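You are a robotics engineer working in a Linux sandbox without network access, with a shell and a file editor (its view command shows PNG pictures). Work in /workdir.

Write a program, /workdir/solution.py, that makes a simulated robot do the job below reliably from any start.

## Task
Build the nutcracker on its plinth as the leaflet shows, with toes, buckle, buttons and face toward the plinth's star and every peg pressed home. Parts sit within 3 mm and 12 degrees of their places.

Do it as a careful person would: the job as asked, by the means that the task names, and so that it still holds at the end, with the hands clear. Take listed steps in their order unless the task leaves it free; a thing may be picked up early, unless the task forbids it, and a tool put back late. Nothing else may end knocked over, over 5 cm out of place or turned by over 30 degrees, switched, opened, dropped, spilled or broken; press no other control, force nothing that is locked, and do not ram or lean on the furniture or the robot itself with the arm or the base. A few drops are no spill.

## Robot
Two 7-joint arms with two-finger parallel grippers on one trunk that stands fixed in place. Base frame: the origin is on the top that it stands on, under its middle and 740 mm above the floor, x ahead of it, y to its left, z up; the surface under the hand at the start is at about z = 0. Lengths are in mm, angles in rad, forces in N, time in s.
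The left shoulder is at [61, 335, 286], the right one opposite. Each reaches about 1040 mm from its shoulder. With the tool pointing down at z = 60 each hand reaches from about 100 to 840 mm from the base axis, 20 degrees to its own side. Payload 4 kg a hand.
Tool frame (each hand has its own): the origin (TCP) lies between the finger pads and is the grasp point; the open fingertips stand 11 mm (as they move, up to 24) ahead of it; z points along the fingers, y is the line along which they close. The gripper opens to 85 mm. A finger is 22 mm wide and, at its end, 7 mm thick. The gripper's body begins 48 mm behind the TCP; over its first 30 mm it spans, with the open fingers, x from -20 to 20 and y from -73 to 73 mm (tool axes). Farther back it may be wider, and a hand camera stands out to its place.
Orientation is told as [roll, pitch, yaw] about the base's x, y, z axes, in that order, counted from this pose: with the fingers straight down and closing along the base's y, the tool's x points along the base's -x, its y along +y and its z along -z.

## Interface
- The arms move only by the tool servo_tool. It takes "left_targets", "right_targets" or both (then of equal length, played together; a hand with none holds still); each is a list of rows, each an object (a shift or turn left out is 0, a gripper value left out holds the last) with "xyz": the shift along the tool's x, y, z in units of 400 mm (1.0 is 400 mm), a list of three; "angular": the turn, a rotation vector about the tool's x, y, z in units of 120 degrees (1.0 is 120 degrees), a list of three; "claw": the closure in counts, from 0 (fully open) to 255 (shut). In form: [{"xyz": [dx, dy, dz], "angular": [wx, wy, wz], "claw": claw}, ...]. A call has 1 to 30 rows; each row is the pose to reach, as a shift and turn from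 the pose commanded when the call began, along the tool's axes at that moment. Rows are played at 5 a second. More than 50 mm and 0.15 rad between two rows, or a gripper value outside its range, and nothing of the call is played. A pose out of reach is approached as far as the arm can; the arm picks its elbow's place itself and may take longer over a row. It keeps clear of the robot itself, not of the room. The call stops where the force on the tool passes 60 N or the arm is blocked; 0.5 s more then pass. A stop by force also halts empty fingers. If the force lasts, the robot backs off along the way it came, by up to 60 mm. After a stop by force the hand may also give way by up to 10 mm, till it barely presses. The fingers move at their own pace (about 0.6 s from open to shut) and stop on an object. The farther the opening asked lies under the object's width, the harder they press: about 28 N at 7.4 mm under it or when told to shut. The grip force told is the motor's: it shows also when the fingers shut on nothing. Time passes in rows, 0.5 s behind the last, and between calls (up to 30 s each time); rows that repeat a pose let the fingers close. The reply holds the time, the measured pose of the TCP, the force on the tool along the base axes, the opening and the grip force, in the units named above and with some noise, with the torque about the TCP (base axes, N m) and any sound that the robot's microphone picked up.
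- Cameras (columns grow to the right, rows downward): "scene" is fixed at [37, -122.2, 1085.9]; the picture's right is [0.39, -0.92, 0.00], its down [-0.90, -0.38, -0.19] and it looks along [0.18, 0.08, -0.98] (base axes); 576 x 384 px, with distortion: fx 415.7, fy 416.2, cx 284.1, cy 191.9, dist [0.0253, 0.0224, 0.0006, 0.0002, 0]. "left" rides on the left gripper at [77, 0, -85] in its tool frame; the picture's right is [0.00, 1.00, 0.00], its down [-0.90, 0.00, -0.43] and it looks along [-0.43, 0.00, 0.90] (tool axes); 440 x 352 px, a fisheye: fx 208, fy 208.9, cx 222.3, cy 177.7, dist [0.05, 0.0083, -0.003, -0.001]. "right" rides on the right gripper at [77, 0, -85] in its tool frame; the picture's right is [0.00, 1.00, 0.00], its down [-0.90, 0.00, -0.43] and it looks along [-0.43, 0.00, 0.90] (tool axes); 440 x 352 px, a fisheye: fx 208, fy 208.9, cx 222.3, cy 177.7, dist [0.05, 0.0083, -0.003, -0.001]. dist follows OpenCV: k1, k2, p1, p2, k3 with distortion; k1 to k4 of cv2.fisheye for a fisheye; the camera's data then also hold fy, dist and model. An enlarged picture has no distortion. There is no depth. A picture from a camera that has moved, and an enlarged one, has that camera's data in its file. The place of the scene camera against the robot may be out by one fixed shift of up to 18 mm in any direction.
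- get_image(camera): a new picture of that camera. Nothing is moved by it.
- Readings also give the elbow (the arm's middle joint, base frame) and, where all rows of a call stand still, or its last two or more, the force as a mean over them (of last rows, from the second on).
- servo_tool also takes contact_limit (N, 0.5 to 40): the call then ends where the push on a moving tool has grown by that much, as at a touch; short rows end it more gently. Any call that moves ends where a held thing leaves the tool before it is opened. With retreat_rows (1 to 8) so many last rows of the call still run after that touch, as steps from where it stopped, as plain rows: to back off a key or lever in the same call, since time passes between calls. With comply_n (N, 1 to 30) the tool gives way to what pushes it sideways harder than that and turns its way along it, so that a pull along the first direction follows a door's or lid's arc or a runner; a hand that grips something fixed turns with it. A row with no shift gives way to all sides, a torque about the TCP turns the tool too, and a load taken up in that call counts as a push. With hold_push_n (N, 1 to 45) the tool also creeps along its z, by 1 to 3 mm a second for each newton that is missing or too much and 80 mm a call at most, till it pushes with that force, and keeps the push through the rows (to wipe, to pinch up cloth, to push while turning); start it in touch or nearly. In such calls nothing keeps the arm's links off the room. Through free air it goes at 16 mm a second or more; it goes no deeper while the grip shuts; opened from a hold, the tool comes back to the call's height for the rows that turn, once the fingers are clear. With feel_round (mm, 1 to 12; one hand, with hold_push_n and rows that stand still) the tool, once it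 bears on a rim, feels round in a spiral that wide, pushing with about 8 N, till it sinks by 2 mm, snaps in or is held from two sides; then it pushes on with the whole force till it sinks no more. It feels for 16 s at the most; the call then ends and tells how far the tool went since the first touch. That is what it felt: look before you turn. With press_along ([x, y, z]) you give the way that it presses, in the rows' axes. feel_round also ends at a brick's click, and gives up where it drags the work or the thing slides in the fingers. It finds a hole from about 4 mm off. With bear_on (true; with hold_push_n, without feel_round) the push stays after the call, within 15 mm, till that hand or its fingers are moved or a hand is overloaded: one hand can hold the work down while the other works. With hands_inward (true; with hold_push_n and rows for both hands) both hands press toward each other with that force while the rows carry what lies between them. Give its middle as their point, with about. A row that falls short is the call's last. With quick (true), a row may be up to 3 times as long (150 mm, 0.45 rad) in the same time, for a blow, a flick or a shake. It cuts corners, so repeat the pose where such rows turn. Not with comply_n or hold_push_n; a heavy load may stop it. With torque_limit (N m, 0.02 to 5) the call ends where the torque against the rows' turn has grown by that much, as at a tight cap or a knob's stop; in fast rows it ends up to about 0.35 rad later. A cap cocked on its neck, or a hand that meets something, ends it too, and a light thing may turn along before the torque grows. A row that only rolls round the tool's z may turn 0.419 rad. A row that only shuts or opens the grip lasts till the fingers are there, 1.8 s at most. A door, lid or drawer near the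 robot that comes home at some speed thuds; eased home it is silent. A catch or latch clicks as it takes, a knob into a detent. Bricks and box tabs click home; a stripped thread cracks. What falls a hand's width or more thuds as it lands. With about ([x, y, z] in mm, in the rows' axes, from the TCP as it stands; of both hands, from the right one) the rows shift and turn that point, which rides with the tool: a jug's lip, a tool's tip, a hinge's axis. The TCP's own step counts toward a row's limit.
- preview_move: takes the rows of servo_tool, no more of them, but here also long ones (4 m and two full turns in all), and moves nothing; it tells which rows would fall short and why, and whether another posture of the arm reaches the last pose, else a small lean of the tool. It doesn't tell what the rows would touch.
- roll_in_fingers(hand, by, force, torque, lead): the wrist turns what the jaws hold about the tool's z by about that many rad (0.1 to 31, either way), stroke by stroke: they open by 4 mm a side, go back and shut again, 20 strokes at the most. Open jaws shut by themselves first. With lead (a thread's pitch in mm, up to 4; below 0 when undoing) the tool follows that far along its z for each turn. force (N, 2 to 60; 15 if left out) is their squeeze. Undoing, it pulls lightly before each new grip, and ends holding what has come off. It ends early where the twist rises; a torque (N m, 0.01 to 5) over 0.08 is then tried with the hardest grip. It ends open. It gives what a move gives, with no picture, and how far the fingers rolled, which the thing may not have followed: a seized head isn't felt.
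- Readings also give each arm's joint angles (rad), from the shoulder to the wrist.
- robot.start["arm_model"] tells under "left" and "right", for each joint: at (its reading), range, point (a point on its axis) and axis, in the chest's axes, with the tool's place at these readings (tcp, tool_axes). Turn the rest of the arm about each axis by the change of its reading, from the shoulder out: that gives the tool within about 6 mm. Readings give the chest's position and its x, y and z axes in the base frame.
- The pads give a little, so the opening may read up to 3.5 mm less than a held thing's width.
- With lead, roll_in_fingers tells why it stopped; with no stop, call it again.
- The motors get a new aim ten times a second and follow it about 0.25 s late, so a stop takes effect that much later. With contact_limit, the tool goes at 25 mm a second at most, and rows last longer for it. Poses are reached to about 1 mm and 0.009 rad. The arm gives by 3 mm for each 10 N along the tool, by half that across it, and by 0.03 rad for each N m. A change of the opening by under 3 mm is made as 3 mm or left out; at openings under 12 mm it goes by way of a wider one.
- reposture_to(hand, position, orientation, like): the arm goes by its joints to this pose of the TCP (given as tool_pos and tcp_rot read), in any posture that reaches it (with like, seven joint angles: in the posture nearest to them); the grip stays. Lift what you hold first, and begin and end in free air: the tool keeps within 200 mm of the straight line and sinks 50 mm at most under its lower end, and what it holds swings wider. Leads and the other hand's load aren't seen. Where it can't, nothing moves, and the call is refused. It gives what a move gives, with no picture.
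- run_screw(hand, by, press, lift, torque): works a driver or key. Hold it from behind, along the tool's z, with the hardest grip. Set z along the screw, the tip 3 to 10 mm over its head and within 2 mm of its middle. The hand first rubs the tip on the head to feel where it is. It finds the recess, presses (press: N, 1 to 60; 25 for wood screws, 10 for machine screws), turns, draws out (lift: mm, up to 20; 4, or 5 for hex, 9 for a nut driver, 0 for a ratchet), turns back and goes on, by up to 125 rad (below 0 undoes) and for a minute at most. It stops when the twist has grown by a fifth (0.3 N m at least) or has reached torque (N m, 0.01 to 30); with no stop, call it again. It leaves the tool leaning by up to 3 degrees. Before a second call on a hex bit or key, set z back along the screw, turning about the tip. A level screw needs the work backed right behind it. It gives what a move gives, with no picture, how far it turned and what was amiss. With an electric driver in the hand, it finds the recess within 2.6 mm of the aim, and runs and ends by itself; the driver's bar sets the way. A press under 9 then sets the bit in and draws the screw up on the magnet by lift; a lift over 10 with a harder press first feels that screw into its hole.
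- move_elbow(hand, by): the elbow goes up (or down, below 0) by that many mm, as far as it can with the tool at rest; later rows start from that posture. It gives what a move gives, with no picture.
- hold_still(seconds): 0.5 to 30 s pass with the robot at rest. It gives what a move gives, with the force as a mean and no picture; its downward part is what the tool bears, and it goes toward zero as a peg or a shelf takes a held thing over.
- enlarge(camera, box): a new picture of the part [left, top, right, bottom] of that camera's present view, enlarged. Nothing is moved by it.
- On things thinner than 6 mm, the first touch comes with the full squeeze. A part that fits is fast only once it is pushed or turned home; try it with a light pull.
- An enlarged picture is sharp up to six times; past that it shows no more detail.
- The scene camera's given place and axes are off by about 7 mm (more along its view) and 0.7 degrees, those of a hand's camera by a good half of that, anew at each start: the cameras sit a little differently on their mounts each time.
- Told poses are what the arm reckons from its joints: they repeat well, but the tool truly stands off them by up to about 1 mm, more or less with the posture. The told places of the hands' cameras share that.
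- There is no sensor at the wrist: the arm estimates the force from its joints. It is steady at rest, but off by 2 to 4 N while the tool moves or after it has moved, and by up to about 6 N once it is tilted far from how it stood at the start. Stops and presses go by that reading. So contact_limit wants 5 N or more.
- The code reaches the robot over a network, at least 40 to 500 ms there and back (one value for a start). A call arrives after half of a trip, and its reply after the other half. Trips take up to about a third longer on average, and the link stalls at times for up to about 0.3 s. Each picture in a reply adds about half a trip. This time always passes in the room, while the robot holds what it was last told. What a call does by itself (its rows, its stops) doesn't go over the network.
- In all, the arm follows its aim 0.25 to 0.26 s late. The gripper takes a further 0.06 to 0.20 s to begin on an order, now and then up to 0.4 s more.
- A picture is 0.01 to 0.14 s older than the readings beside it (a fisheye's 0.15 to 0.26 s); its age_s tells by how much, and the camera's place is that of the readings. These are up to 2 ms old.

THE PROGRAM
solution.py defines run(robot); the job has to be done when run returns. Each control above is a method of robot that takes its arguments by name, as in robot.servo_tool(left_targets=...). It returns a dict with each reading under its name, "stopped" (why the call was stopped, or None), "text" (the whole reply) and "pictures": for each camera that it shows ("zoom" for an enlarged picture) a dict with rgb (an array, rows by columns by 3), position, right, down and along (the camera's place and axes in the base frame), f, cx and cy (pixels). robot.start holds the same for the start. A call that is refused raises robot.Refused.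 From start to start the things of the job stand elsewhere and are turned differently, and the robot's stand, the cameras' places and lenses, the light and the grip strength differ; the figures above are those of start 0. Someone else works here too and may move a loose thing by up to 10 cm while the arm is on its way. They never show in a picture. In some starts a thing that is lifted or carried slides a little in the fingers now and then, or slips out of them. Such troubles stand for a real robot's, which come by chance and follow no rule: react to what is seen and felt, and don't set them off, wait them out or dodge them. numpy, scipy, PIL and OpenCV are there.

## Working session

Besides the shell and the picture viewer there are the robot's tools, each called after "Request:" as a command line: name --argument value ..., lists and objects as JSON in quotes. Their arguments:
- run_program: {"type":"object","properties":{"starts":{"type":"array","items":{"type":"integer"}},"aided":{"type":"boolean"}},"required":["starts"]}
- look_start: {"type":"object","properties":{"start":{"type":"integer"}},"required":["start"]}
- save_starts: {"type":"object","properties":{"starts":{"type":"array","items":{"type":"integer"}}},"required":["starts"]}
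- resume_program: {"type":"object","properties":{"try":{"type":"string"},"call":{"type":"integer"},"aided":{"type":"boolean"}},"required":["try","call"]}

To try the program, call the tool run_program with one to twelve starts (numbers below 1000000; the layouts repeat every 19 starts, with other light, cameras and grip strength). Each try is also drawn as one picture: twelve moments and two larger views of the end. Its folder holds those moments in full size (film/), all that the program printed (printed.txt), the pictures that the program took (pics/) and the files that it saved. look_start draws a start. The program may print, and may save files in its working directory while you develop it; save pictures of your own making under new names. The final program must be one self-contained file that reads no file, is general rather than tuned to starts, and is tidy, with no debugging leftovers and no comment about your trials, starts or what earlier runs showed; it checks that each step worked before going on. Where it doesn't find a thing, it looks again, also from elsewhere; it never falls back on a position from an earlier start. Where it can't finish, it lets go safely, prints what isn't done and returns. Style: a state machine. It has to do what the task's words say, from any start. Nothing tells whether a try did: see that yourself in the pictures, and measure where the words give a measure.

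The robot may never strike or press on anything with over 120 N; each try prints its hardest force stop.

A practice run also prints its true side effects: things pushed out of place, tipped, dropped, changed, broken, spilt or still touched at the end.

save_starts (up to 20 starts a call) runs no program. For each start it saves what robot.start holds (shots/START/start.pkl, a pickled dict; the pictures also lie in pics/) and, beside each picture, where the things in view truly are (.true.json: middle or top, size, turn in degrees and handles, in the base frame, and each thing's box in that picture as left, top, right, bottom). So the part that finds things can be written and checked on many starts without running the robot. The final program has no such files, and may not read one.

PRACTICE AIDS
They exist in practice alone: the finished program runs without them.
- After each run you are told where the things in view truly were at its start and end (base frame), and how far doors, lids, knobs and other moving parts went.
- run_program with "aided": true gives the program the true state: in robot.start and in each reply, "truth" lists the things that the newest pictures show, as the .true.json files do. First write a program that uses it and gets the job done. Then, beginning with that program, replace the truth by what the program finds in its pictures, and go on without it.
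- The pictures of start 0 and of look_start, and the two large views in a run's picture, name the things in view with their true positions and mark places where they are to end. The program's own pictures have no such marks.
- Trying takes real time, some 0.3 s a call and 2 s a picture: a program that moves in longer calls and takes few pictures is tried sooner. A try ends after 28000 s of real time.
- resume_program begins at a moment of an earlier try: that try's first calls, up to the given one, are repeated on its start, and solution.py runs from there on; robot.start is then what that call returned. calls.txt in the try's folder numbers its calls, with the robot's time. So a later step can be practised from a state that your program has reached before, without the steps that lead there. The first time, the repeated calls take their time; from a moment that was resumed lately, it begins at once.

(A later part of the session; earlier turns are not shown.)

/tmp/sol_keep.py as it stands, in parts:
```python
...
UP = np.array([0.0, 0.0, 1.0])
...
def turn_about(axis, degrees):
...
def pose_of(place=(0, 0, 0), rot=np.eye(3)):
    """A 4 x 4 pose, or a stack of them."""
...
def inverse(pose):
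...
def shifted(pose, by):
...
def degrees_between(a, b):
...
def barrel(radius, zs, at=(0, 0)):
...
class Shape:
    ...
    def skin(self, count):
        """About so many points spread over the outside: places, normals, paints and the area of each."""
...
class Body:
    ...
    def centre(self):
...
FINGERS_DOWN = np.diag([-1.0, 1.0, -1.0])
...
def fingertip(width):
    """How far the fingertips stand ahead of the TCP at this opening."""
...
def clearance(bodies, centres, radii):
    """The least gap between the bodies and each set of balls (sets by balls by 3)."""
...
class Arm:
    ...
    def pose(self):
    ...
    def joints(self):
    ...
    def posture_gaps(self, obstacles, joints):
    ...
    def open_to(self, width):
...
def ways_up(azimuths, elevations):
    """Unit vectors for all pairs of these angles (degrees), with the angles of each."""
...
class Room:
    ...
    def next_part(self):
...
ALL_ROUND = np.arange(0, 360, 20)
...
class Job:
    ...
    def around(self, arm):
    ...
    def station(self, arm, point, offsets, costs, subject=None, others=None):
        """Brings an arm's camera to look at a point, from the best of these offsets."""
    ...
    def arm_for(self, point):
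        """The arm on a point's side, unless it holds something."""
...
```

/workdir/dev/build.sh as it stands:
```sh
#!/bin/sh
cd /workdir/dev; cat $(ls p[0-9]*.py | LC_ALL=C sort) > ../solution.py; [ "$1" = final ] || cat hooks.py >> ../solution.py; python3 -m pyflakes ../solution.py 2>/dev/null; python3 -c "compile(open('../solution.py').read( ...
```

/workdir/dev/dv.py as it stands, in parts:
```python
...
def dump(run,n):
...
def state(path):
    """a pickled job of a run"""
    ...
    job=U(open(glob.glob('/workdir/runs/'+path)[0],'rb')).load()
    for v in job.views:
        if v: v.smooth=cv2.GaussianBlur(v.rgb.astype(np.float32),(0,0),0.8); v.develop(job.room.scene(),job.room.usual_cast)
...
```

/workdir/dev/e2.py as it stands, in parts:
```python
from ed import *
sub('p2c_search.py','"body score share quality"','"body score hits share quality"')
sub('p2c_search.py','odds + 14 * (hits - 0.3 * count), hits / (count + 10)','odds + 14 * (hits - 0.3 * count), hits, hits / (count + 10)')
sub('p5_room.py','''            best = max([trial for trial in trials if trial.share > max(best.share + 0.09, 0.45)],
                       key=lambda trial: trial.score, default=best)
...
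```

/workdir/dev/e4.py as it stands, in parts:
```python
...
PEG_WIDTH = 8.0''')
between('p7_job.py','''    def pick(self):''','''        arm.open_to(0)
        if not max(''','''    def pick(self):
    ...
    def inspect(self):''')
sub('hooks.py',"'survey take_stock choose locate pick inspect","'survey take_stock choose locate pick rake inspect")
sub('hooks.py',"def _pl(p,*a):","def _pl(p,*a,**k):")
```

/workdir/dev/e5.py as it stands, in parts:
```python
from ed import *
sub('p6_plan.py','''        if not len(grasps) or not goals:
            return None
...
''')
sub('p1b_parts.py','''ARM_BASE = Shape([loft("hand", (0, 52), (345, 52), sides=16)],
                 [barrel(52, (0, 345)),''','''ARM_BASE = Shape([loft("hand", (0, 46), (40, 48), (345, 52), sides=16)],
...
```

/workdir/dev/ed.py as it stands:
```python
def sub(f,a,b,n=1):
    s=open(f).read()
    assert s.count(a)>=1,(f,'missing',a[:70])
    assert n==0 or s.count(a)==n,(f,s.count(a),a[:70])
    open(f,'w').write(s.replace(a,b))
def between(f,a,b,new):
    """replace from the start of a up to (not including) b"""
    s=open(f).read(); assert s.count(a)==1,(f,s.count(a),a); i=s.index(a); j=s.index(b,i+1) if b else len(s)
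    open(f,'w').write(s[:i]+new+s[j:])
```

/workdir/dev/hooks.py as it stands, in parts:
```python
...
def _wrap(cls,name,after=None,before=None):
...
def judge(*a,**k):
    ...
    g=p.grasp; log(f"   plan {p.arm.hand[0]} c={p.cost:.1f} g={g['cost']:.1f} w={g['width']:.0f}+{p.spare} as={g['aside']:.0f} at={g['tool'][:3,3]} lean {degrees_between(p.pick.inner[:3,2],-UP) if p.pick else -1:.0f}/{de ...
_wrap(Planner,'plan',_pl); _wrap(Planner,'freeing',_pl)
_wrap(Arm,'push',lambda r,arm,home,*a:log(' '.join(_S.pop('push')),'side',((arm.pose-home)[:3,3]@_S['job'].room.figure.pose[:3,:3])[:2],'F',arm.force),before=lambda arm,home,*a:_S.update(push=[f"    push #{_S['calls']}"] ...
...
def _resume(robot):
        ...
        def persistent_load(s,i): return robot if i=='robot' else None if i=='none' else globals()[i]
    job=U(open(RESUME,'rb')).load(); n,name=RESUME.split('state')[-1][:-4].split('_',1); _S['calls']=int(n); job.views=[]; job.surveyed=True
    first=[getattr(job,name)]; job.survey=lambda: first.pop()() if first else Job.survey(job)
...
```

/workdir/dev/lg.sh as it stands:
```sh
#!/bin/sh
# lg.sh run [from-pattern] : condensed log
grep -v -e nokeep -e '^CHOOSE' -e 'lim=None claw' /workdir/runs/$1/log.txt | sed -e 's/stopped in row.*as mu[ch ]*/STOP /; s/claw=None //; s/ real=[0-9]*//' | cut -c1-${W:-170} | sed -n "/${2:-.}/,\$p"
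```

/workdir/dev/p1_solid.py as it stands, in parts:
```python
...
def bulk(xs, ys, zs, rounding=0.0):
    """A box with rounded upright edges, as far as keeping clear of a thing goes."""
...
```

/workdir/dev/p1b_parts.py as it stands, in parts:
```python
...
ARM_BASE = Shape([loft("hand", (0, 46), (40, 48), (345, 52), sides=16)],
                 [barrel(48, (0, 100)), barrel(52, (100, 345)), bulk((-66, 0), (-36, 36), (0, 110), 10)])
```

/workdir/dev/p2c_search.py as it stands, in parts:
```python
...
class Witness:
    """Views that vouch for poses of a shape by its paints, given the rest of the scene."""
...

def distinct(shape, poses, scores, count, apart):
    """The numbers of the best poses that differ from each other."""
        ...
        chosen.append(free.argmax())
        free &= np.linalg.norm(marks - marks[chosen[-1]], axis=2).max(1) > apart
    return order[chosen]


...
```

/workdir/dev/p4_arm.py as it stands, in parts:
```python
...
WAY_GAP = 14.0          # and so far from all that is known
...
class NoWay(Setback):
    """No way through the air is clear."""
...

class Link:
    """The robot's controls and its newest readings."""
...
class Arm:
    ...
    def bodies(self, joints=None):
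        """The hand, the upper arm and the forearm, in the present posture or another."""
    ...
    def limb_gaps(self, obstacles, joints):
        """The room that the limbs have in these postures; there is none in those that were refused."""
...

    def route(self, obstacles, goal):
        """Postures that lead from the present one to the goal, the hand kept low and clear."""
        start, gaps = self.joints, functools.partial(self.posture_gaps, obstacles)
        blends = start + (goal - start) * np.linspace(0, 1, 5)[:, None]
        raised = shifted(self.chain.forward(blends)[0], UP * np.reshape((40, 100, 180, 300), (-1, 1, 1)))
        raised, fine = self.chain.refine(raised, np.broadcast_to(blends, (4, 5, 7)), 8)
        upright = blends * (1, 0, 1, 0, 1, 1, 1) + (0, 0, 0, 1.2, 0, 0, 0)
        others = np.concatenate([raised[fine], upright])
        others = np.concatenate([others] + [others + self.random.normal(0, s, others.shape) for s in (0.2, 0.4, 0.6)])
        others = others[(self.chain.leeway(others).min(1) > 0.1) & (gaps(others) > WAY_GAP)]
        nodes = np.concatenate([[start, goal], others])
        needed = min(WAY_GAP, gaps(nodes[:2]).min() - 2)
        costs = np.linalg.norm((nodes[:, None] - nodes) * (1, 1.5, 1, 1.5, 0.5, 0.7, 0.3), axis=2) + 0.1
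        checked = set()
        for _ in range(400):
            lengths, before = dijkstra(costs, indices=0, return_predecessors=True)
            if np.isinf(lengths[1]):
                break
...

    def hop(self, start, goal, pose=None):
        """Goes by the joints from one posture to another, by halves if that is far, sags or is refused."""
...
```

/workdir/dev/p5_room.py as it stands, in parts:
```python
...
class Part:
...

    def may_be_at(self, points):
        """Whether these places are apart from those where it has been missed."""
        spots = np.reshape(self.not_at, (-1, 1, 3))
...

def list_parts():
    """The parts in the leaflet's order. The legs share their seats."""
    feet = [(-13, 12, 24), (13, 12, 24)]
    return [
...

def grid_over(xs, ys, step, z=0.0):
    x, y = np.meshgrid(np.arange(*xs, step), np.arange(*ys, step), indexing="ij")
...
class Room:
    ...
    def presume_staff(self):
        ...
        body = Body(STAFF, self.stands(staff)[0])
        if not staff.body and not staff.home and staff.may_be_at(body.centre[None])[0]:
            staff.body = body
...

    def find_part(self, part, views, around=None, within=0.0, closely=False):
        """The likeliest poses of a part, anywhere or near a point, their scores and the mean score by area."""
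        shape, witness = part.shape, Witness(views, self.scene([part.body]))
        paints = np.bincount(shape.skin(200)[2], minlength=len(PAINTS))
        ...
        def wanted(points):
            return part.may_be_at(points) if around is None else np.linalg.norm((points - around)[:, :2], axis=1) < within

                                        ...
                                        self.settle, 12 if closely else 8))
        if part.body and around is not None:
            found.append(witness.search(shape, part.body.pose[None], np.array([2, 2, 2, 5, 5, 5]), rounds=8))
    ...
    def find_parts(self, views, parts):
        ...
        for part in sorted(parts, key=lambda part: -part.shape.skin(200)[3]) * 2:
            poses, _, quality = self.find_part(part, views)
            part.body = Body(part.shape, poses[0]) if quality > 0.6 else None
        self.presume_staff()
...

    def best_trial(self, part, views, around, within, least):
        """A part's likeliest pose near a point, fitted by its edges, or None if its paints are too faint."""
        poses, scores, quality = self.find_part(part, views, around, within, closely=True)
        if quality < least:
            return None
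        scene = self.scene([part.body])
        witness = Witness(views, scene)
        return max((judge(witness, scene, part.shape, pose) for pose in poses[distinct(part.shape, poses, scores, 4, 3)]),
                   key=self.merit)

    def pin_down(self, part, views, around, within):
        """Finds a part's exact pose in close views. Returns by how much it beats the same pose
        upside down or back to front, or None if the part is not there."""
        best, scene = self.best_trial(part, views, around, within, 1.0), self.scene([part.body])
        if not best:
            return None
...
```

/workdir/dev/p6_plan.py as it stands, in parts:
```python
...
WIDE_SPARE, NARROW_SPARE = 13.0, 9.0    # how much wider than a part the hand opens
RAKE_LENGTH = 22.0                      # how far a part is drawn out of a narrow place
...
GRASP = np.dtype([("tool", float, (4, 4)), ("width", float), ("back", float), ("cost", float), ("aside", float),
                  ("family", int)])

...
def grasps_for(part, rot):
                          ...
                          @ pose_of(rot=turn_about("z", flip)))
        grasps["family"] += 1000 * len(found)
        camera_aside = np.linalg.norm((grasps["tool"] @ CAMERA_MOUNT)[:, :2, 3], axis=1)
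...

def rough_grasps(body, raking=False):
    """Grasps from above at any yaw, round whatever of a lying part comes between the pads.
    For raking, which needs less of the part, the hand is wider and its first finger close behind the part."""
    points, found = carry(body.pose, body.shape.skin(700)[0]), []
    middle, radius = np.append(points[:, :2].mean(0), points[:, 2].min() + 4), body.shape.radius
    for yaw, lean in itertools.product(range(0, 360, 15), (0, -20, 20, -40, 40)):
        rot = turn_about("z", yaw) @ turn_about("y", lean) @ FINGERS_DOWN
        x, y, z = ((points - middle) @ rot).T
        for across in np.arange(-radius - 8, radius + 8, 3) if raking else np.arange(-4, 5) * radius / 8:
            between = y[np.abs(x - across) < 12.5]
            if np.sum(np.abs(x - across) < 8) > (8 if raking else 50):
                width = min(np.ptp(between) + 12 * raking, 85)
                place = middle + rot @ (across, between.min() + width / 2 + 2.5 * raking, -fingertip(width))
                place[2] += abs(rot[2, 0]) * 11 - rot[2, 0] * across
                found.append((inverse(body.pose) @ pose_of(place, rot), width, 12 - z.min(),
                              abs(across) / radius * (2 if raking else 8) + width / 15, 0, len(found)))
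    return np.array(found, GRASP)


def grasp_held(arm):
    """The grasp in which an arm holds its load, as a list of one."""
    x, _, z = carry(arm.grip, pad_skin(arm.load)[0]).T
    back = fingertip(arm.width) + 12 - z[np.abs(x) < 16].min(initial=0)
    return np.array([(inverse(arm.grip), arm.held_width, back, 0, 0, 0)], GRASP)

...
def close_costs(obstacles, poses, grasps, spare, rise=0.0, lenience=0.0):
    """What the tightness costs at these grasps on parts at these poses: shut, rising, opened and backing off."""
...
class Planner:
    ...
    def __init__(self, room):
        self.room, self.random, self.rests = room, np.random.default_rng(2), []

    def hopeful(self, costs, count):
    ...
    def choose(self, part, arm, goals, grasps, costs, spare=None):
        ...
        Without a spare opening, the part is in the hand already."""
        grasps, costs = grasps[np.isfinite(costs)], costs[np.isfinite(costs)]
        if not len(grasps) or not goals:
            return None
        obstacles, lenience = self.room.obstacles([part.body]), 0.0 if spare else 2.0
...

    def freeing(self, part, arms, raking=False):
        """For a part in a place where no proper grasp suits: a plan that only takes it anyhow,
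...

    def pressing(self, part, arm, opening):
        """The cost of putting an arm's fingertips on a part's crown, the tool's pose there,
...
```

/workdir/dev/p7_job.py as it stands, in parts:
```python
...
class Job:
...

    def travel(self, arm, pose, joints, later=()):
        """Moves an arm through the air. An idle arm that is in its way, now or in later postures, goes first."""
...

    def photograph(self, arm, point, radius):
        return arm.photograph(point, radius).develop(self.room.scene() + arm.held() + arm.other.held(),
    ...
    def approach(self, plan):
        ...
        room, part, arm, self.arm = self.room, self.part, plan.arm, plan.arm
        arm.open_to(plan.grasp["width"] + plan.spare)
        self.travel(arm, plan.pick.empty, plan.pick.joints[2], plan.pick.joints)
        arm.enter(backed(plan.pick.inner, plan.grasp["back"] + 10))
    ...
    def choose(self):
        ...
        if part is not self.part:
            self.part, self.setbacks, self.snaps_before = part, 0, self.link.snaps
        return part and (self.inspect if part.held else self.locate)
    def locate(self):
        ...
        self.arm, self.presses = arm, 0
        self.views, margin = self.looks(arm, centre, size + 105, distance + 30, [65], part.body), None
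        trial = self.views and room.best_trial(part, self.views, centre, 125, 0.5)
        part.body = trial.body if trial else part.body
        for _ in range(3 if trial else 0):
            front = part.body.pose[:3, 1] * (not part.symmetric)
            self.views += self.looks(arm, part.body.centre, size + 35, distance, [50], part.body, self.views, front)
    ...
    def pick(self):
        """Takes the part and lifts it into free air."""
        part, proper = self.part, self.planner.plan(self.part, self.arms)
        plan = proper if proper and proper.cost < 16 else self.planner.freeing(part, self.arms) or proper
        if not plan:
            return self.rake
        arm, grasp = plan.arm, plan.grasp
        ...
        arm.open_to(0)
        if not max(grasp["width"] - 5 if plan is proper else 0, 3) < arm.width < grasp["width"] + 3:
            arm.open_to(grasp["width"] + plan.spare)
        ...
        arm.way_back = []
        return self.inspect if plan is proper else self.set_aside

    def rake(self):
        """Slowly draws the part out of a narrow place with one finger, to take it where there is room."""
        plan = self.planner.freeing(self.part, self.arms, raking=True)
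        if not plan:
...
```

```bash
cd /workdir/dev; rm -rf bak; mkdir bak; cp p*.py hooks.py bak/; cat > e6.py <<'E'
from ed import *
f='p5_room.py'
between(f,"\n    def may_be_at(self","\n\ndef list_parts","")
sub(f,'''def grid_over(''','''def apart(points, spots):
    """Whether the points lie well away from all these spots."""
    return np.all(np.linalg.norm((points - np.reshape(spots, (-1, 1, 3)))[..., :2], axis=-1) > 30, 0)


def grid_over(''')
sub(f,"staff.may_be_at(body.centre[None])[0]","apart(body.centre[None], staff.not_at)[0]")
sub(f,'''    def find_part(self, part, views, around=None, within=0.0, closely=False):
        """The likeliest poses of a part, anywhere or near a point, their scores and the mean score by area."""
''','''    def find_part(self, part, views, around=(0, 0, 0), within=np.inf, closely=False, shunned=()):
        """The likeliest poses of a part, anywhere or near a point but away from shunned spots,
        their scores and the mean score by area."""
''')
sub(f,"return part.may_be_at(points) if around is None else np.linalg.norm((points - around)[:, :2], axis=1) < within",
 "return apart(points, shunned) & (np.linalg.norm((points - around)[:, :2], axis=1) < within)")
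sub(f,"if part.body and around is not None:","if part.body and np.isfinite(within) and not shunned:")
sub(f,"poses, _, quality = self.find_part(part, views)\n","poses, _, quality = self.find_part(part, views, shunned=part.not_at)\n")
between(f,"    def best_trial(","    def pin_down(",'''    def best_trial(self, part, views, around, within, least):
        """A part's likeliest pose near a point, fitted by its edges, or None if its paints are too faint.
        A glare or a shadow, which has the paints but not the edges, is passed over."""
        scene, trials = self.scene([part.body]), []
        witness = Witness(views, scene)
        while len(trials) < 3 and all(trial.share < 0.3 for trial in trials):
            poses, scores, quality = self.find_part(part, views, around, within, True,
                                                    [trial.body.centre for trial in trials])
            if quality < least:
                break
            poses = poses[distinct(part.shape, poses, scores, 4, 3)]
            trials.append(max((judge(witness, scene, part.shape, pose) for pose in poses), key=self.merit))
        return max(trials, key=lambda trial: trial.share, default=None)

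''')
sub('p2c_search.py',"count, apart):","count, spacing):"); sub('p2c_search.py',".max(1) > apart",".max(1) > spacing")
sub('p1b_parts.py',"[barrel(48, (0, 100)), barrel(52, (100, 345)),","[barrel(48, (0, 100)), barrel(64, (100, 345)),")
f='p6_plan.py'
between(f,"def rough_grasps(","def grasp_held(",'''def rough_grasps(body, raking=False):
    """Grasps from above at any yaw, round whatever of a lying part comes between the pads, best where that
    does not widen toward their rims. For raking, the hand is wider and its first finger close behind the part."""
    points, found = carry(body.pose, body.shape.skin(700)[0]), []
    middle, radius = np.append(points[:, :2].mean(0), points[:, 2].min() + 3), body.shape.radius
    for yaw, lean in itertools.product(range(0, 360, 15), (0, -20, 20, -40, 40)):
        rot = turn_about("z", yaw) @ turn_about("y", lean) @ FINGERS_DOWN
        x, y, z = ((points - middle) @ rot).T
        for across in np.arange(-radius - 8, radius + 8, 3) if raking else np.arange(-4, 5) * radius / 8:
            tip = (11 * abs(rot[2, 0]) - across * rot[2, 0]) / rot[2, 2]
            inside = np.minimum(11 - np.abs(x - across), tip - z)
            near, covered = y[inside > -1.5], y[inside > 2]
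            if len(covered) > (8 if raking else 30):
                width = min(np.ptp(near) + 12 * raking, 85)
                place = middle + rot @ (across, near.min() + width / 2 + 2.5 * raking, tip - fingertip(width))
                taper = (covered.min() - near.min()) / 3 if raking else np.ptp(near) - np.ptp(covered)
                cost = 2 + abs(across) / radius * (2 if raking else 8) + width / 15 + 2 * taper
                found.append((inverse(body.pose) @ pose_of(place, rot), width, tip - fingertip(width) + 12 - z.min()
                              + fingertip(width), cost, 0, -1000 - len(found)))
    return np.array(found, GRASP)


''')
sub(f,'''width, tip - fingertip(width) + 12 - z.min()
                              + fingertip(width), cost, 0, -1000 - len(found)))''','''width, tip + 12 - z.min(), cost, 0, -1 - len(found)))''')
sub(f,'''grasps["family"] += 1000 * len(found)''','''grasps["family"] += 1000 * len(found) + 500''')
sub(f,'''self.room, self.random, self.rests = room, np.random.default_rng(2), []
''','''self.room, self.random, self.rests, self.tried = room, np.random.default_rng(2), [], []

    def staleness(self, arm, tools):
        """What it costs to take the part about as it has been tried before."""
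        return sum(6.0 * ((np.linalg.norm(tools[:, :3, 3] - tool[:3, 3], axis=1) < 20)
                          & (np.abs(np.sum(tools[:, :3, 1:3] * tool[:3, 1:3], 1)).min(1) > 0.95))
                   for user, tool in self.tried if user is arm)
''')
sub(f,'''        grasps, costs = grasps[np.isfinite(costs)], costs[np.isfinite(costs)]
        if not len(grasps) or not goals:
''','''        costs = costs + (self.staleness(arm, part.body.pose @ grasps["tool"]) if spare else 0)
        grasps, costs = grasps[np.isfinite(costs)], costs[np.isfinite(costs)]
        if not len(grasps) or not goals:
''')
between(f,"    def freeing(","    def pressing(",'''    def taking(self, part, arms, grasps, costs):
        """The cheapest plan that only puts a hand round the part, or None."""
        here = [Goal(part.body.pose, UP, 0.0, None)]
        return cheapest([self.choose(part, arm, here, grasps, costs, NARROW_SPARE) for arm in arms])

    def roughly(self, body, raking):
        """Rough grasps for which there is room, and their costs."""
        grasps = rough_grasps(body, raking)
        grasps = grasps[grasps["width"] < 85 - NARROW_SPARE]
        costs = grasps["cost"] + close_costs(self.room.obstacles([body]), body.pose, grasps, NARROW_SPARE)
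        return grasps[np.isfinite(costs)], costs[np.isfinite(costs)]

    def freeing(self, part, arms):
        """A plan to take a part anyhow, so as to put it where there is more room, or None."""
        proper = self.takeable(part, part.body.pose, self.room.obstacles([part.body]), NARROW_SPARE, 4000)
        return self.taking(part, arms, *map(np.concatenate, zip(proper, self.roughly(part.body, False))))

    def raking(self, part, arms):
        """A plan to rake a part toward more room, along the tool's y axis, or None."""
        body, obstacles = part.body, self.room.obstacles([part.body])
        grasps, costs = self.roughly(body, True)
        if not len(grasps):
            return None
        raked = shifted(body.pose, RAKE_LENGTH * (body.pose @ grasps["tool"])[:, :3, 1])
        points = carry(raked, body.shape.skin(40)[0])
        rims = [thing for thing in obstacles
                if carry(thing.pose, thing.shape.corners)[:, 2].max() > points[..., 2].min() + 5]
        cramped = np.maximum(35 - clearance(rims, points[:, :, None], 0), 0).mean(1) / 1.5
        return self.taking(part, arms, grasps, costs + cramped + close_costs(obstacles, raked, grasps, NARROW_SPARE))

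    def putting_away(self, part, arm):
        """A plan to lower what a hand holds onto any free spot, as it lay or else with the fingers down, or None."""
        balls, spots, goals = arm.balls(), self.free_spots(part, 8), []
        for cost, rot in ((0.0, (part.body.pose @ inverse(arm.grip))[:3, :3]), (4.0, FINGERS_DOWN)):
            height = 3 - (balls[:, :3] @ rot[2] - balls[:, 3]).min()
            goals += [Goal(pose_of(spot + UP * height, spin @ rot) @ arm.grip, UP, cost, None)
                      for spot in spots for spin in turn_about("z", np.arange(0, 360, 30))]
        return self.choose(part, arm, goals, grasp_held(arm), np.zeros(1))

''')
f='p7_job.py'
sub(f,"plan = self.planner.freeing(self.part, self.arms, raking=True)","plan = self.planner.raking(self.part, self.arms)")
sub(f,'''        arm.open_to(plan.grasp["width"] + plan.spare)
        self.travel(arm, plan.pick.empty''','''        self.planner.tried.append((arm, plan.pick.inner))
        arm.open_to(plan.grasp["width"] + plan.spare)
        self.travel(arm, plan.pick.empty''')
sub(f,"self.part, self.setbacks, self.snaps_before = part, 0, self.link.snaps","self.part, self.setbacks, self.snaps_before, self.planner.tried = part, 0, self.link.snaps, []")
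sub('hooks.py',"_wrap(Planner,'freeing',_pl)","_wrap(Planner,'freeing',_pl); _wrap(Planner,'raking',_pl)")
sub('hooks.py',"job.surveyed=True","job.surveyed=True; job.planner.__dict__.setdefault('tried',[])")
sub('dv.py',"    for v in job.views:","    job.planner.__dict__.setdefault('tried',[])\n    for v in job.views:")
E
python3 e6.py; grep -n -e may_be_at -e 'apart' p*.py | cut -c1-150; cat > t_free.py <<'E'
from dv import *
ALL='017_start6:806 017_start7:697 017_start8:81 017_start8:923 019_start11:84 019_start12:79 019_start12:661 019_start14:709 019_start15:598 019_start17:576 020_start24:85 020_start27:284 020_start27:743 020_start30:85 020_start31:82 020_start36:577 020_start36:597 020_start36:615 020_start37:962'.split()
for f in sys.argv[1:] or ALL:
    run,n=f.split(':'); job=state(f'{run}/state{n}_pick.pkl'); part=job.part; P=job.planner; t=time.time(); out=[]
    for p in (P.plan(part,job.arms),P.freeing(part,job.arms),P.raking(part,job.arms)):
        out.append(p and f"{p.arm.hand[0]}{'R' if p.grasp['family']<0 else 'P'} c={p.cost:.1f} g={p.grasp['cost']:.1f} w={p.grasp['width']:.0f} z={p.grasp['tool'][2,3]:.0f} lean {degrees_between(p.pick.inner[:3,2],-UP):.0f}")
    print(f,part.name,' | '.join(map(str,out)),round(time.time()-t),flush=True)
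E
python3 t_free.py
```

```text
p1_solid.py:128:            chosen, apart = [], np.full(len(outer), np.inf)
p1_solid.py:130:                chosen.append(outer[apart.argmax()])
p1_solid.py:131:                apart = np.minimum(apart, np.sum((points[outer] - points[chosen[-1]]) ** 2, 1))
p2_view.py:63:        """Takes the colour cast out and tells the paints apart, at half size."""
p3_robot.py:7:FAR = 60.0      # gaps wider than this are not told apart
p5_room.py:39:def apart(points, spots):
p5_room.py:123:        if not staff.body and not staff.home and apart(body.centre[None], staff.not_at)[0]:
p5_room.py:204:            return apart(points, shunned) & (np.linalg.norm((points - around)[:, :2], axis=1) < within)
p6_plan.py:13:    """Where the pads can hold a skin that is given in the tool's axes, with its small trimmings apart:
p6_plan.py:221:        """Level places apart from each other, with room to lay a part down and take it again."""
017_start6:806 plume rP c=18.3 g=3.8 w=15 z=16 lean 45 | rP c=11.2 g=3.8 w=15 z=16 lean 45 | rR c=11.1 g=4.4 w=31 z=22 lean 40 15
017_start7:697 plume rP c=18.4 g=3.4 w=15 z=5 lean 31 | rP c=10.3 g=3.4 w=15 z=1 lean 46 | rR c=11.7 g=3.9 w=28 z=-8 lean 40 11
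017_start8:81 first leg None | None | rR c=26.3 g=6.6 w=33 z=76 lean 40 8
017_start8:923 plume rP c=18.0 g=3.3 w=15 z=8 lean 30 | rP c=11.3 g=3.3 w=15 z=8 lean 30 | rR c=18.3 g=8.3 w=29 z=20 lean 40 8
019_start11:84 first leg None | lR c=17.0 g=10.1 w=73 z=25 lean 20 | lR c=17.1 g=6.0 w=28 z=-5 lean 20 5
019_start12:79 first leg None | None | lR c=19.7 g=6.3 w=40 z=55 lean 20 4
019_start12:661 plume None | rR c=15.6 g=8.8 w=34 z=7 lean 20 | rR c=18.4 g=6.7 w=26 z=15 lean 40 3
019_start14:709 plume None | rR c=14.3 g=8.8 w=35 z=8 lean 20 | rR c=18.5 g=6.7 w=27 z=14 lean 40 3
019_start15:598 plume None | rR c=14.5 g=7.9 w=36 z=10 lean 20 | rR c=20.9 g=7.1 w=25 z=2 lean 40 2
019_start17:576 plume None | None | rR c=21.5 g=6.4 w=22 z=1 lean 40 2
020_start24:85 first leg lP c=18.7 g=5.4 w=22 z=22 lean 46 | lP c=16.0 g=5.4 w=22 z=22 lean 46 | lR c=15.2 g=4.9 w=35 z=65 lean 40 10
020_start27:284 drum None | rR c=11.6 g=4.7 w=40 z=2 lean 40 | rR c=13.5 g=5.6 w=52 z=9 lean 40 13
020_start27:743 plume rP c=19.2 g=3.3 w=15 z=8 lean 30 | rP c=12.2 g=3.3 w=15 z=8 lean 30 | rR c=19.1 g=8.2 w=29 z=20 lean 40 8
020_start30:85 first leg None | lR c=15.8 g=9.9 w=73 z=25 lean 20 | lR c=14.3 g=6.0 w=28 z=-0 lean 40 5
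020_start31:82 first leg None | None | lR c=19.6 g=6.3 w=40 z=55 lean 20 5
020_start36:577 plume None | None | rR c=21.2 g=6.6 w=22 z=1 lean 40 2
020_start36:597 plume rP c=18.5 g=3.0 w=15 z=12 lean 29 | rP c=10.9 g=3.0 w=15 z=12 lean 29 | rR c=11.3 g=4.6 w=31 z=20 lean 40 13
020_start36:615 plume None | None | None 2
020_start37:962 plume None | rR c=14.0 g=5.7 w=16 z=-6 lean 40 | rR c=12.8 g=5.2 w=39 z=10 lean 40 11
```

```bash
cd /workdir/dev; cat > e7.py <<'E'
from ed import *
sub('p1b_parts.py',"""[barrel(48, (0, 100)), barrel(64, (100, 345)), bulk(""","""[barrel(48, (0, 100)), barrel(55, (100, 200)), barrel(64, (200, 345)),
                  bulk(""")
f='p6_plan.py'
sub(f,"(0, -20, 20, -40, 40)):","(0, -20, 20, -40, 40, -60, 60)):")
sub(f,'''("family", int)])''','''("family", int), ("rough", bool)])''')
sub(f,"cost, 0, -1 - len(found)))","cost, 0, -len(found), True))")
sub(f,"back, 0, 0, 0)], GRASP)","back, 0, 0, 0, False)], GRASP)")
f='p7_job.py'
sub(f,'''        part, proper = self.part, self.planner.plan(self.part, self.arms)
        plan = proper if proper and proper.cost < 16 else self.planner.freeing(part, self.arms) or proper
        if not plan:
''','''        part, plan = self.part, self.planner.plan(self.part, self.arms)
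        if not plan or plan.cost > 16:
            plan = cheapest([plan, self.planner.freeing(part, self.arms)])
        if not plan:
''')
sub(f,'''max(grasp["width"] - 5 if plan is proper else 0, 3)''','''max(0 if grasp["rough"] else grasp["width"] - 5, 3)''')
sub(f,"return self.inspect if plan is proper else self.set_aside",'return self.set_aside if grasp["rough"] else self.inspect')
sub('p1_solid.py',"apart","gaps",0)
E
python3 e7.py; git diff --stat 2>/dev/null | tail -1; diff bak/p1_solid.py p1_solid.py; python3 t_free.py 020_start36:615 020_start36:577 020_start37:962 019_start12:79 017_start8:81 020_start27:284 020_start31:650
```

```text
128c128
<             chosen, apart = [], np.full(len(outer), np.inf)
---
>             chosen, gaps = [], np.full(len(outer), np.inf)
130,131c130,131
<                 chosen.append(outer[apart.argmax()])
<                 apart = np.minimum(apart, np.sum((points[outer] - points[chosen[-1]]) ** 2, 1))
---
>                 chosen.append(outer[gaps.argmax()])
>                 gaps = np.minimum(gaps, np.sum((points[outer] - points[chosen[-1]]) ** 2, 1))
020_start36:615 plume None | None | None 3
020_start36:577 plume None | None | rR c=21.2 g=6.6 w=22 z=1 lean 40 3
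020_start37:962 plume None | rR c=14.0 g=5.7 w=16 z=-6 lean 40 | rR c=12.8 g=5.2 w=39 z=10 lean 40 12
019_start12:79 first leg None | None | lR c=19.7 g=6.3 w=40 z=55 lean 20 9
017_start8:81 first leg None | None | rR c=26.3 g=6.6 w=33 z=76 lean 40 4
020_start27:284 drum None | rR c=11.6 g=4.7 w=40 z=2 lean 40 | rR c=13.5 g=5.6 w=52 z=9 lean 40 14
020_start31:650 plume None | rR c=16.3 g=8.7 w=34 z=7 lean 20 | rR c=18.8 g=6.7 w=26 z=14 lean 40 4
```

```bash
cd /workdir/dev; W=150 ./lg.sh 020_start37 'LOCATE bent' | sed -n '1,/PICK bent/p' | cut -c1-140 | head -30; grep -m1 -A2 '^TAKE_STOCK' ../runs/020_start37/log.txt | tail -1 | cut -c1-600
```

```text
LOCATE bent arm #550 t=938
RECOVER bent arm #550 t=938 it is not where it was seen
SURVEY bent arm #550 t=938
TAKE_STOCK bent arm #587 t=1005
   [ -50.  715. -615.  655.] figure [342.9  40.3  -0.2] [array([324.5, 300.3,   8. ]), array([ 321.5, -254.2,   36.5])]
   bent arm [648.4 221.6  17.5] tilt 95; head [502.3 456.8  18.5] tilt 92; hat [ 120.7 -232.8   19.8] tilt 88; plume [ 164.8 -277.5    9.4] 
LOCATE bent arm #604 t=1037
   pin o055 None [609.8 252.4  34.3] tilt 131 
RECOVER bent arm #615 t=1070 it is not where it was seen
SURVEY bent arm #615 t=1070
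TAKE_STOCK bent arm #651 t=1136
   [ -50.  715. -615.  655.] figure [342.3  40.1  -0.2] [array([324.8, 300.3,   7.9]), array([ 320.6, -253.7,   36.3])]
   bent arm [ 695.9 -524.8   30.2] tilt 20; head [502.5 455.7  18.7] tilt 92; hat [ 120.5 -232.9   20.4] tilt 89; plume [ 164.3 -278.3    9.
LOCATE bent arm #670 t=1176
RECOVER bent arm #674 t=1189 it is not where it was seen
SURVEY bent arm #674 t=1189
TAKE_STOCK bent arm #713 t=1261
   [ -50.  715. -615.  655.] figure [343.2  40.1  -0.2] [array([324.5, 300.5,   7.8]), array([ 321.4, -254.2,   36.2])]
   bent arm [ 366.6 -174.5   55.8] tilt 1; head [500.7 455.   20.1] tilt 95; hat [ 120.5 -233.2   20.4] tilt 88; plume [ 164.5 -278.2    8.6
LOCATE bent arm #728 t=1287
   pin o062 11571.0 [ 367.1 -175.1   54. ] tilt 2 first 0.76/2.5 best[1] 0.77/2.4
PICK bent arm #737 t=1312
   first leg [150.  357.   10.7] tilt 88; second leg [258.8 394.5  46.1] tilt 0; drum [ 168.  -325.1   16.1] tilt 92; waist [274.3 291.   29.2] tilt 2; coat [372.9 126.1  23.9] tilt 88; straight arm [ 381.6 -241.1   49. ] tilt 1; bent arm [ 366.9 -174.8   55.3] tilt 0; head [501.7 454.8  17.5] tilt 90; hat [ 120.5 -233.1   20. ] tilt 88; plume [ 164.2 -277.4    8.7] tilt 88; staff [ 382.5 -347.9   96. ] tilt 0
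```

```bash
cd /workdir/dev; ls ../runs/020_start37/state5[45]*; cat > t_loc.py <<'E'
from dv import *
import traceback
job=state('020_start37/state550_choose.pkl'); part=job.room.next_part(); job.part=part
for a in job.arms: print(a.hand,a.pose[:3,3],a.joints,a.posture_gaps(job.around(a),a.joints[None]),a.way_back)
def call(control,**k): raise SystemError(control+str(k.get('hand')))
job.link.call=call
c=part.body.centre; arm=job.arm_for(c)
ways,_,el=ways_up(ALL_ROUND,np.clip(65+np.array([-10,0,10,25]),15,88))
for k in range(4):
    try: job.station(arm,c,ways*(230+part.shape.radius),np.abs(el-65)/20+job.random.random(len(ways))*.2,part.body)
    except Exception: print(''.join(l for l in traceback.format_exc().splitlines(True) if 'File' in l or 'Error' in l or 'NoWay' in l or 'Setback' in l))
E
python3 t_loc.py | cut -c1-150
```

```text
../runs/020_start37/state547_verify.pkl
../runs/020_start37/state550_choose.pkl
left [246.2  36.6 314.8] [ 1.62  0.09 -0.02  2.02  0.77  1.26  1.36] [24.88] []
right [378.2  45.1 218.1] [ 1.    0.45 -0.01  1.61  0.29  1.01 -1.36] [27.09] []
  File "/workdir/dev/t_loc.py", line 10, in <module>
  File "/workdir/dev/p7_job.py", line 78, in station
  File "/workdir/dev/p7_job.py", line 60, in travel
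  File "/workdir/dev/p7_job.py", line 47, in park
  File "/workdir/dev/p4_arm.py", line 195, in travel
  File "/workdir/dev/p4_arm.py", line 166, in route
    raise NoWay("no clear way")
dv.NoWay: no clear way

  File "/workdir/dev/t_loc.py", line 10, in <module>
  File "/workdir/dev/p7_job.py", line 78, in station
  File "/workdir/dev/p7_job.py", line 60, in travel
  File "/workdir/dev/p7_job.py", line 47, in park
  File "/workdir/dev/p4_arm.py", line 199, in travel
  File "/workdir/dev/p4_arm.py", line 174, in hop
  File "/workdir/dev/t_loc.py", line 5, in call
    def call(control,**k): raise SystemError(control+str(k.get('hand')))
SystemError: reposture_toleft

  File "/workdir/dev/t_loc.py", line 10, in <module>
  File "/workdir/dev/p7_job.py", line 78, in station
  File "/workdir/dev/p7_job.py", line 60, in travel
  File "/workdir/dev/p7_job.py", line 47, in park
  File "/workdir/dev/p4_arm.py", line 199, in travel
  File "/workdir/dev/p4_arm.py", line 174, in hop
  File "/workdir/dev/t_loc.py", line 5, in call
    def call(control,**k): raise SystemError(control+str(k.get('hand')))
SystemError: reposture_toleft

  File "/workdir/dev/t_loc.py", line 10, in <module>
  File "/workdir/dev/p7_job.py", line 78, in station
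  File "/workdir/dev/p7_job.py", line 60, in travel
  File "/workdir/dev/p7_job.py", line 47, in park
  File "/workdir/dev/p4_arm.py", line 199, in travel
  File "/workdir/dev/p4_arm.py", line 174, in hop
  File "/workdir/dev/t_loc.py", line 5, in call
    def call(control,**k): raise SystemError(control+str(k.get('hand')))
SystemError: reposture_toleft
```

```bash
cd /workdir/dev; cat > e8.py <<'E'
from ed import *
between('p4_arm.py',"    def route(","    def hop(",'''    def route(self, obstacles, goal):
        """Postures that lead from the present one to the goal, the hand kept low and clear."""
        ends, gaps = np.array([self.joints, goal]), functools.partial(self.posture_gaps, obstacles)
        blends = np.linspace(*ends, 5)
        raised = shifted(self.chain.forward(blends)[0], UP * np.reshape((40, 100, 180, 300), (-1, 1, 1)))
        raised, fine = self.chain.refine(raised, np.broadcast_to(blends, (4, 5, 7)), 8)
        seeds = np.concatenate([raised[fine], blends * (1, 0, 1, 0, 1, 1, 1) + (0, 0, 0, 1.2, 0, 0, 0)])
        for spreads in ((0, 0.2, 0.4, 0.6), (0, 0.1, 0.2, 0.3, 0.5), (0.1, 0.2, 0.4, 0.6, 0.8)):
            others = np.concatenate([seeds + self.random.normal(0, spread, seeds.shape) for spread in spreads])
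            others = others[(self.chain.leeway(others).min(1) > 0.1) & (gaps(others) > WAY_GAP)]
            path = clear_path(np.concatenate([ends, others]), gaps, min(WAY_GAP, gaps(ends).min() - 2))
            if path is not None:
                return path
            seeds = np.concatenate([seeds, ends.repeat(5, 0)])
        raise NoWay("no clear way")

''')
sub('p4_arm.py','''class Link:''','''def clear_path(nodes, gaps, needed):
    """The shortest chain of these postures from the first to the second that keeps the needed gap, or None."""
    costs = np.linalg.norm((nodes[:, None] - nodes) * (1, 1.5, 1, 1.5, 0.5, 0.7, 0.3), axis=2) + 0.1
    checked = set()
    for _ in range(400):
        lengths, before = dijkstra(costs, indices=0, return_predecessors=True)
        if np.isinf(lengths[1]):
            break
        path = [1]
        while path[0]:
            path.insert(0, before[path[0]])
        for a, b in zip(path, path[1:]):
            if (a, b) not in checked:
                checked.add((a, b))
                count = int(np.abs(nodes[b] - nodes[a]) @ (25, 30, 20, 25, 15, 15, 6)) + 3
                if gaps(np.linspace(nodes[a], nodes[b], count)).min() < needed:
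                    costs[a, b] = costs[b, a] = np.inf
                    break
        else:
            return nodes[path]
    return None


class Link:''')
f='p7_job.py'
between(f,"    def travel(self, arm","    def photograph(",'''    def make_way(self, arm):
        """Parks the other arm, if need be after this one."""
        try:
            self.park(arm.other)
        except NoWay:
            self.park(arm)
            self.park(arm.other)

    def travel(self, arm, pose, joints, later=()):
        """Moves an arm through the air. An idle arm that is in its way, now or in later postures, goes first."""
        other, postures = arm.other, np.array([joints, *later])
        if not other.load and min(gaps_at(other.bodies(), arm.chain.forward(postures)[0], arm.balls()).min(),
                                  arm.chain.limb_gaps(other.bodies(), postures).min() + 15) < 30:
            self.make_way(arm)
        try:
            arm.travel(self.around(arm), pose, joints)
        except NoWay:
            if other.load:
                raise
            self.make_way(arm)
            arm.travel(self.around(arm), pose, joints)

''')
sub(f,'''        self.views, margin = self.looks(arm, centre, size + 105, distance + 30, [65], part.body), None
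        trial = self.views and''','''        self.views, margin = self.looks(arm, centre, size + 105, distance + 30, [65], part.body), None
        if not self.views:
            self.park_both()
            self.views = self.looks(arm, centre, size + 105, distance + 90, [65], part.body)
        trial = self.views and''')
E
python3 e8.py; python3 t_loc.py | grep -c 'SystemError: '; python3 t_pin.py 020_start27:74,87; cat > t_bt.py <<'E'
exec(open('t_pin.py').read().split('for a in sys.argv')[0])
d=dump('020_start27',76); r=R(d); p=d['part']; p.body=Body(p.shape,pose_of((365,71,8))); t=time.time()
T=r.best_trial(p,d['views'][:1],np.array([365,71,8.]),125,.5); print(T.body.centre,T.share,time.time()-t)
E
python3 t_bt.py; ./build.sh; ls -la ../solution.py
```

```text
4
020_start27 74 plume 2 1786 [ 198. -342.    7.] turned 1 1s
020_start27 87 plume 2 2965 [369.  71.   8.] turned 1 0s
[369.67  71.03   7.46] 0.7660587055514371 0.5715253353118896
2528 ../solution.py
-rw-r--r-- 1 agent agent 139614 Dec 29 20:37 ../solution.py
```

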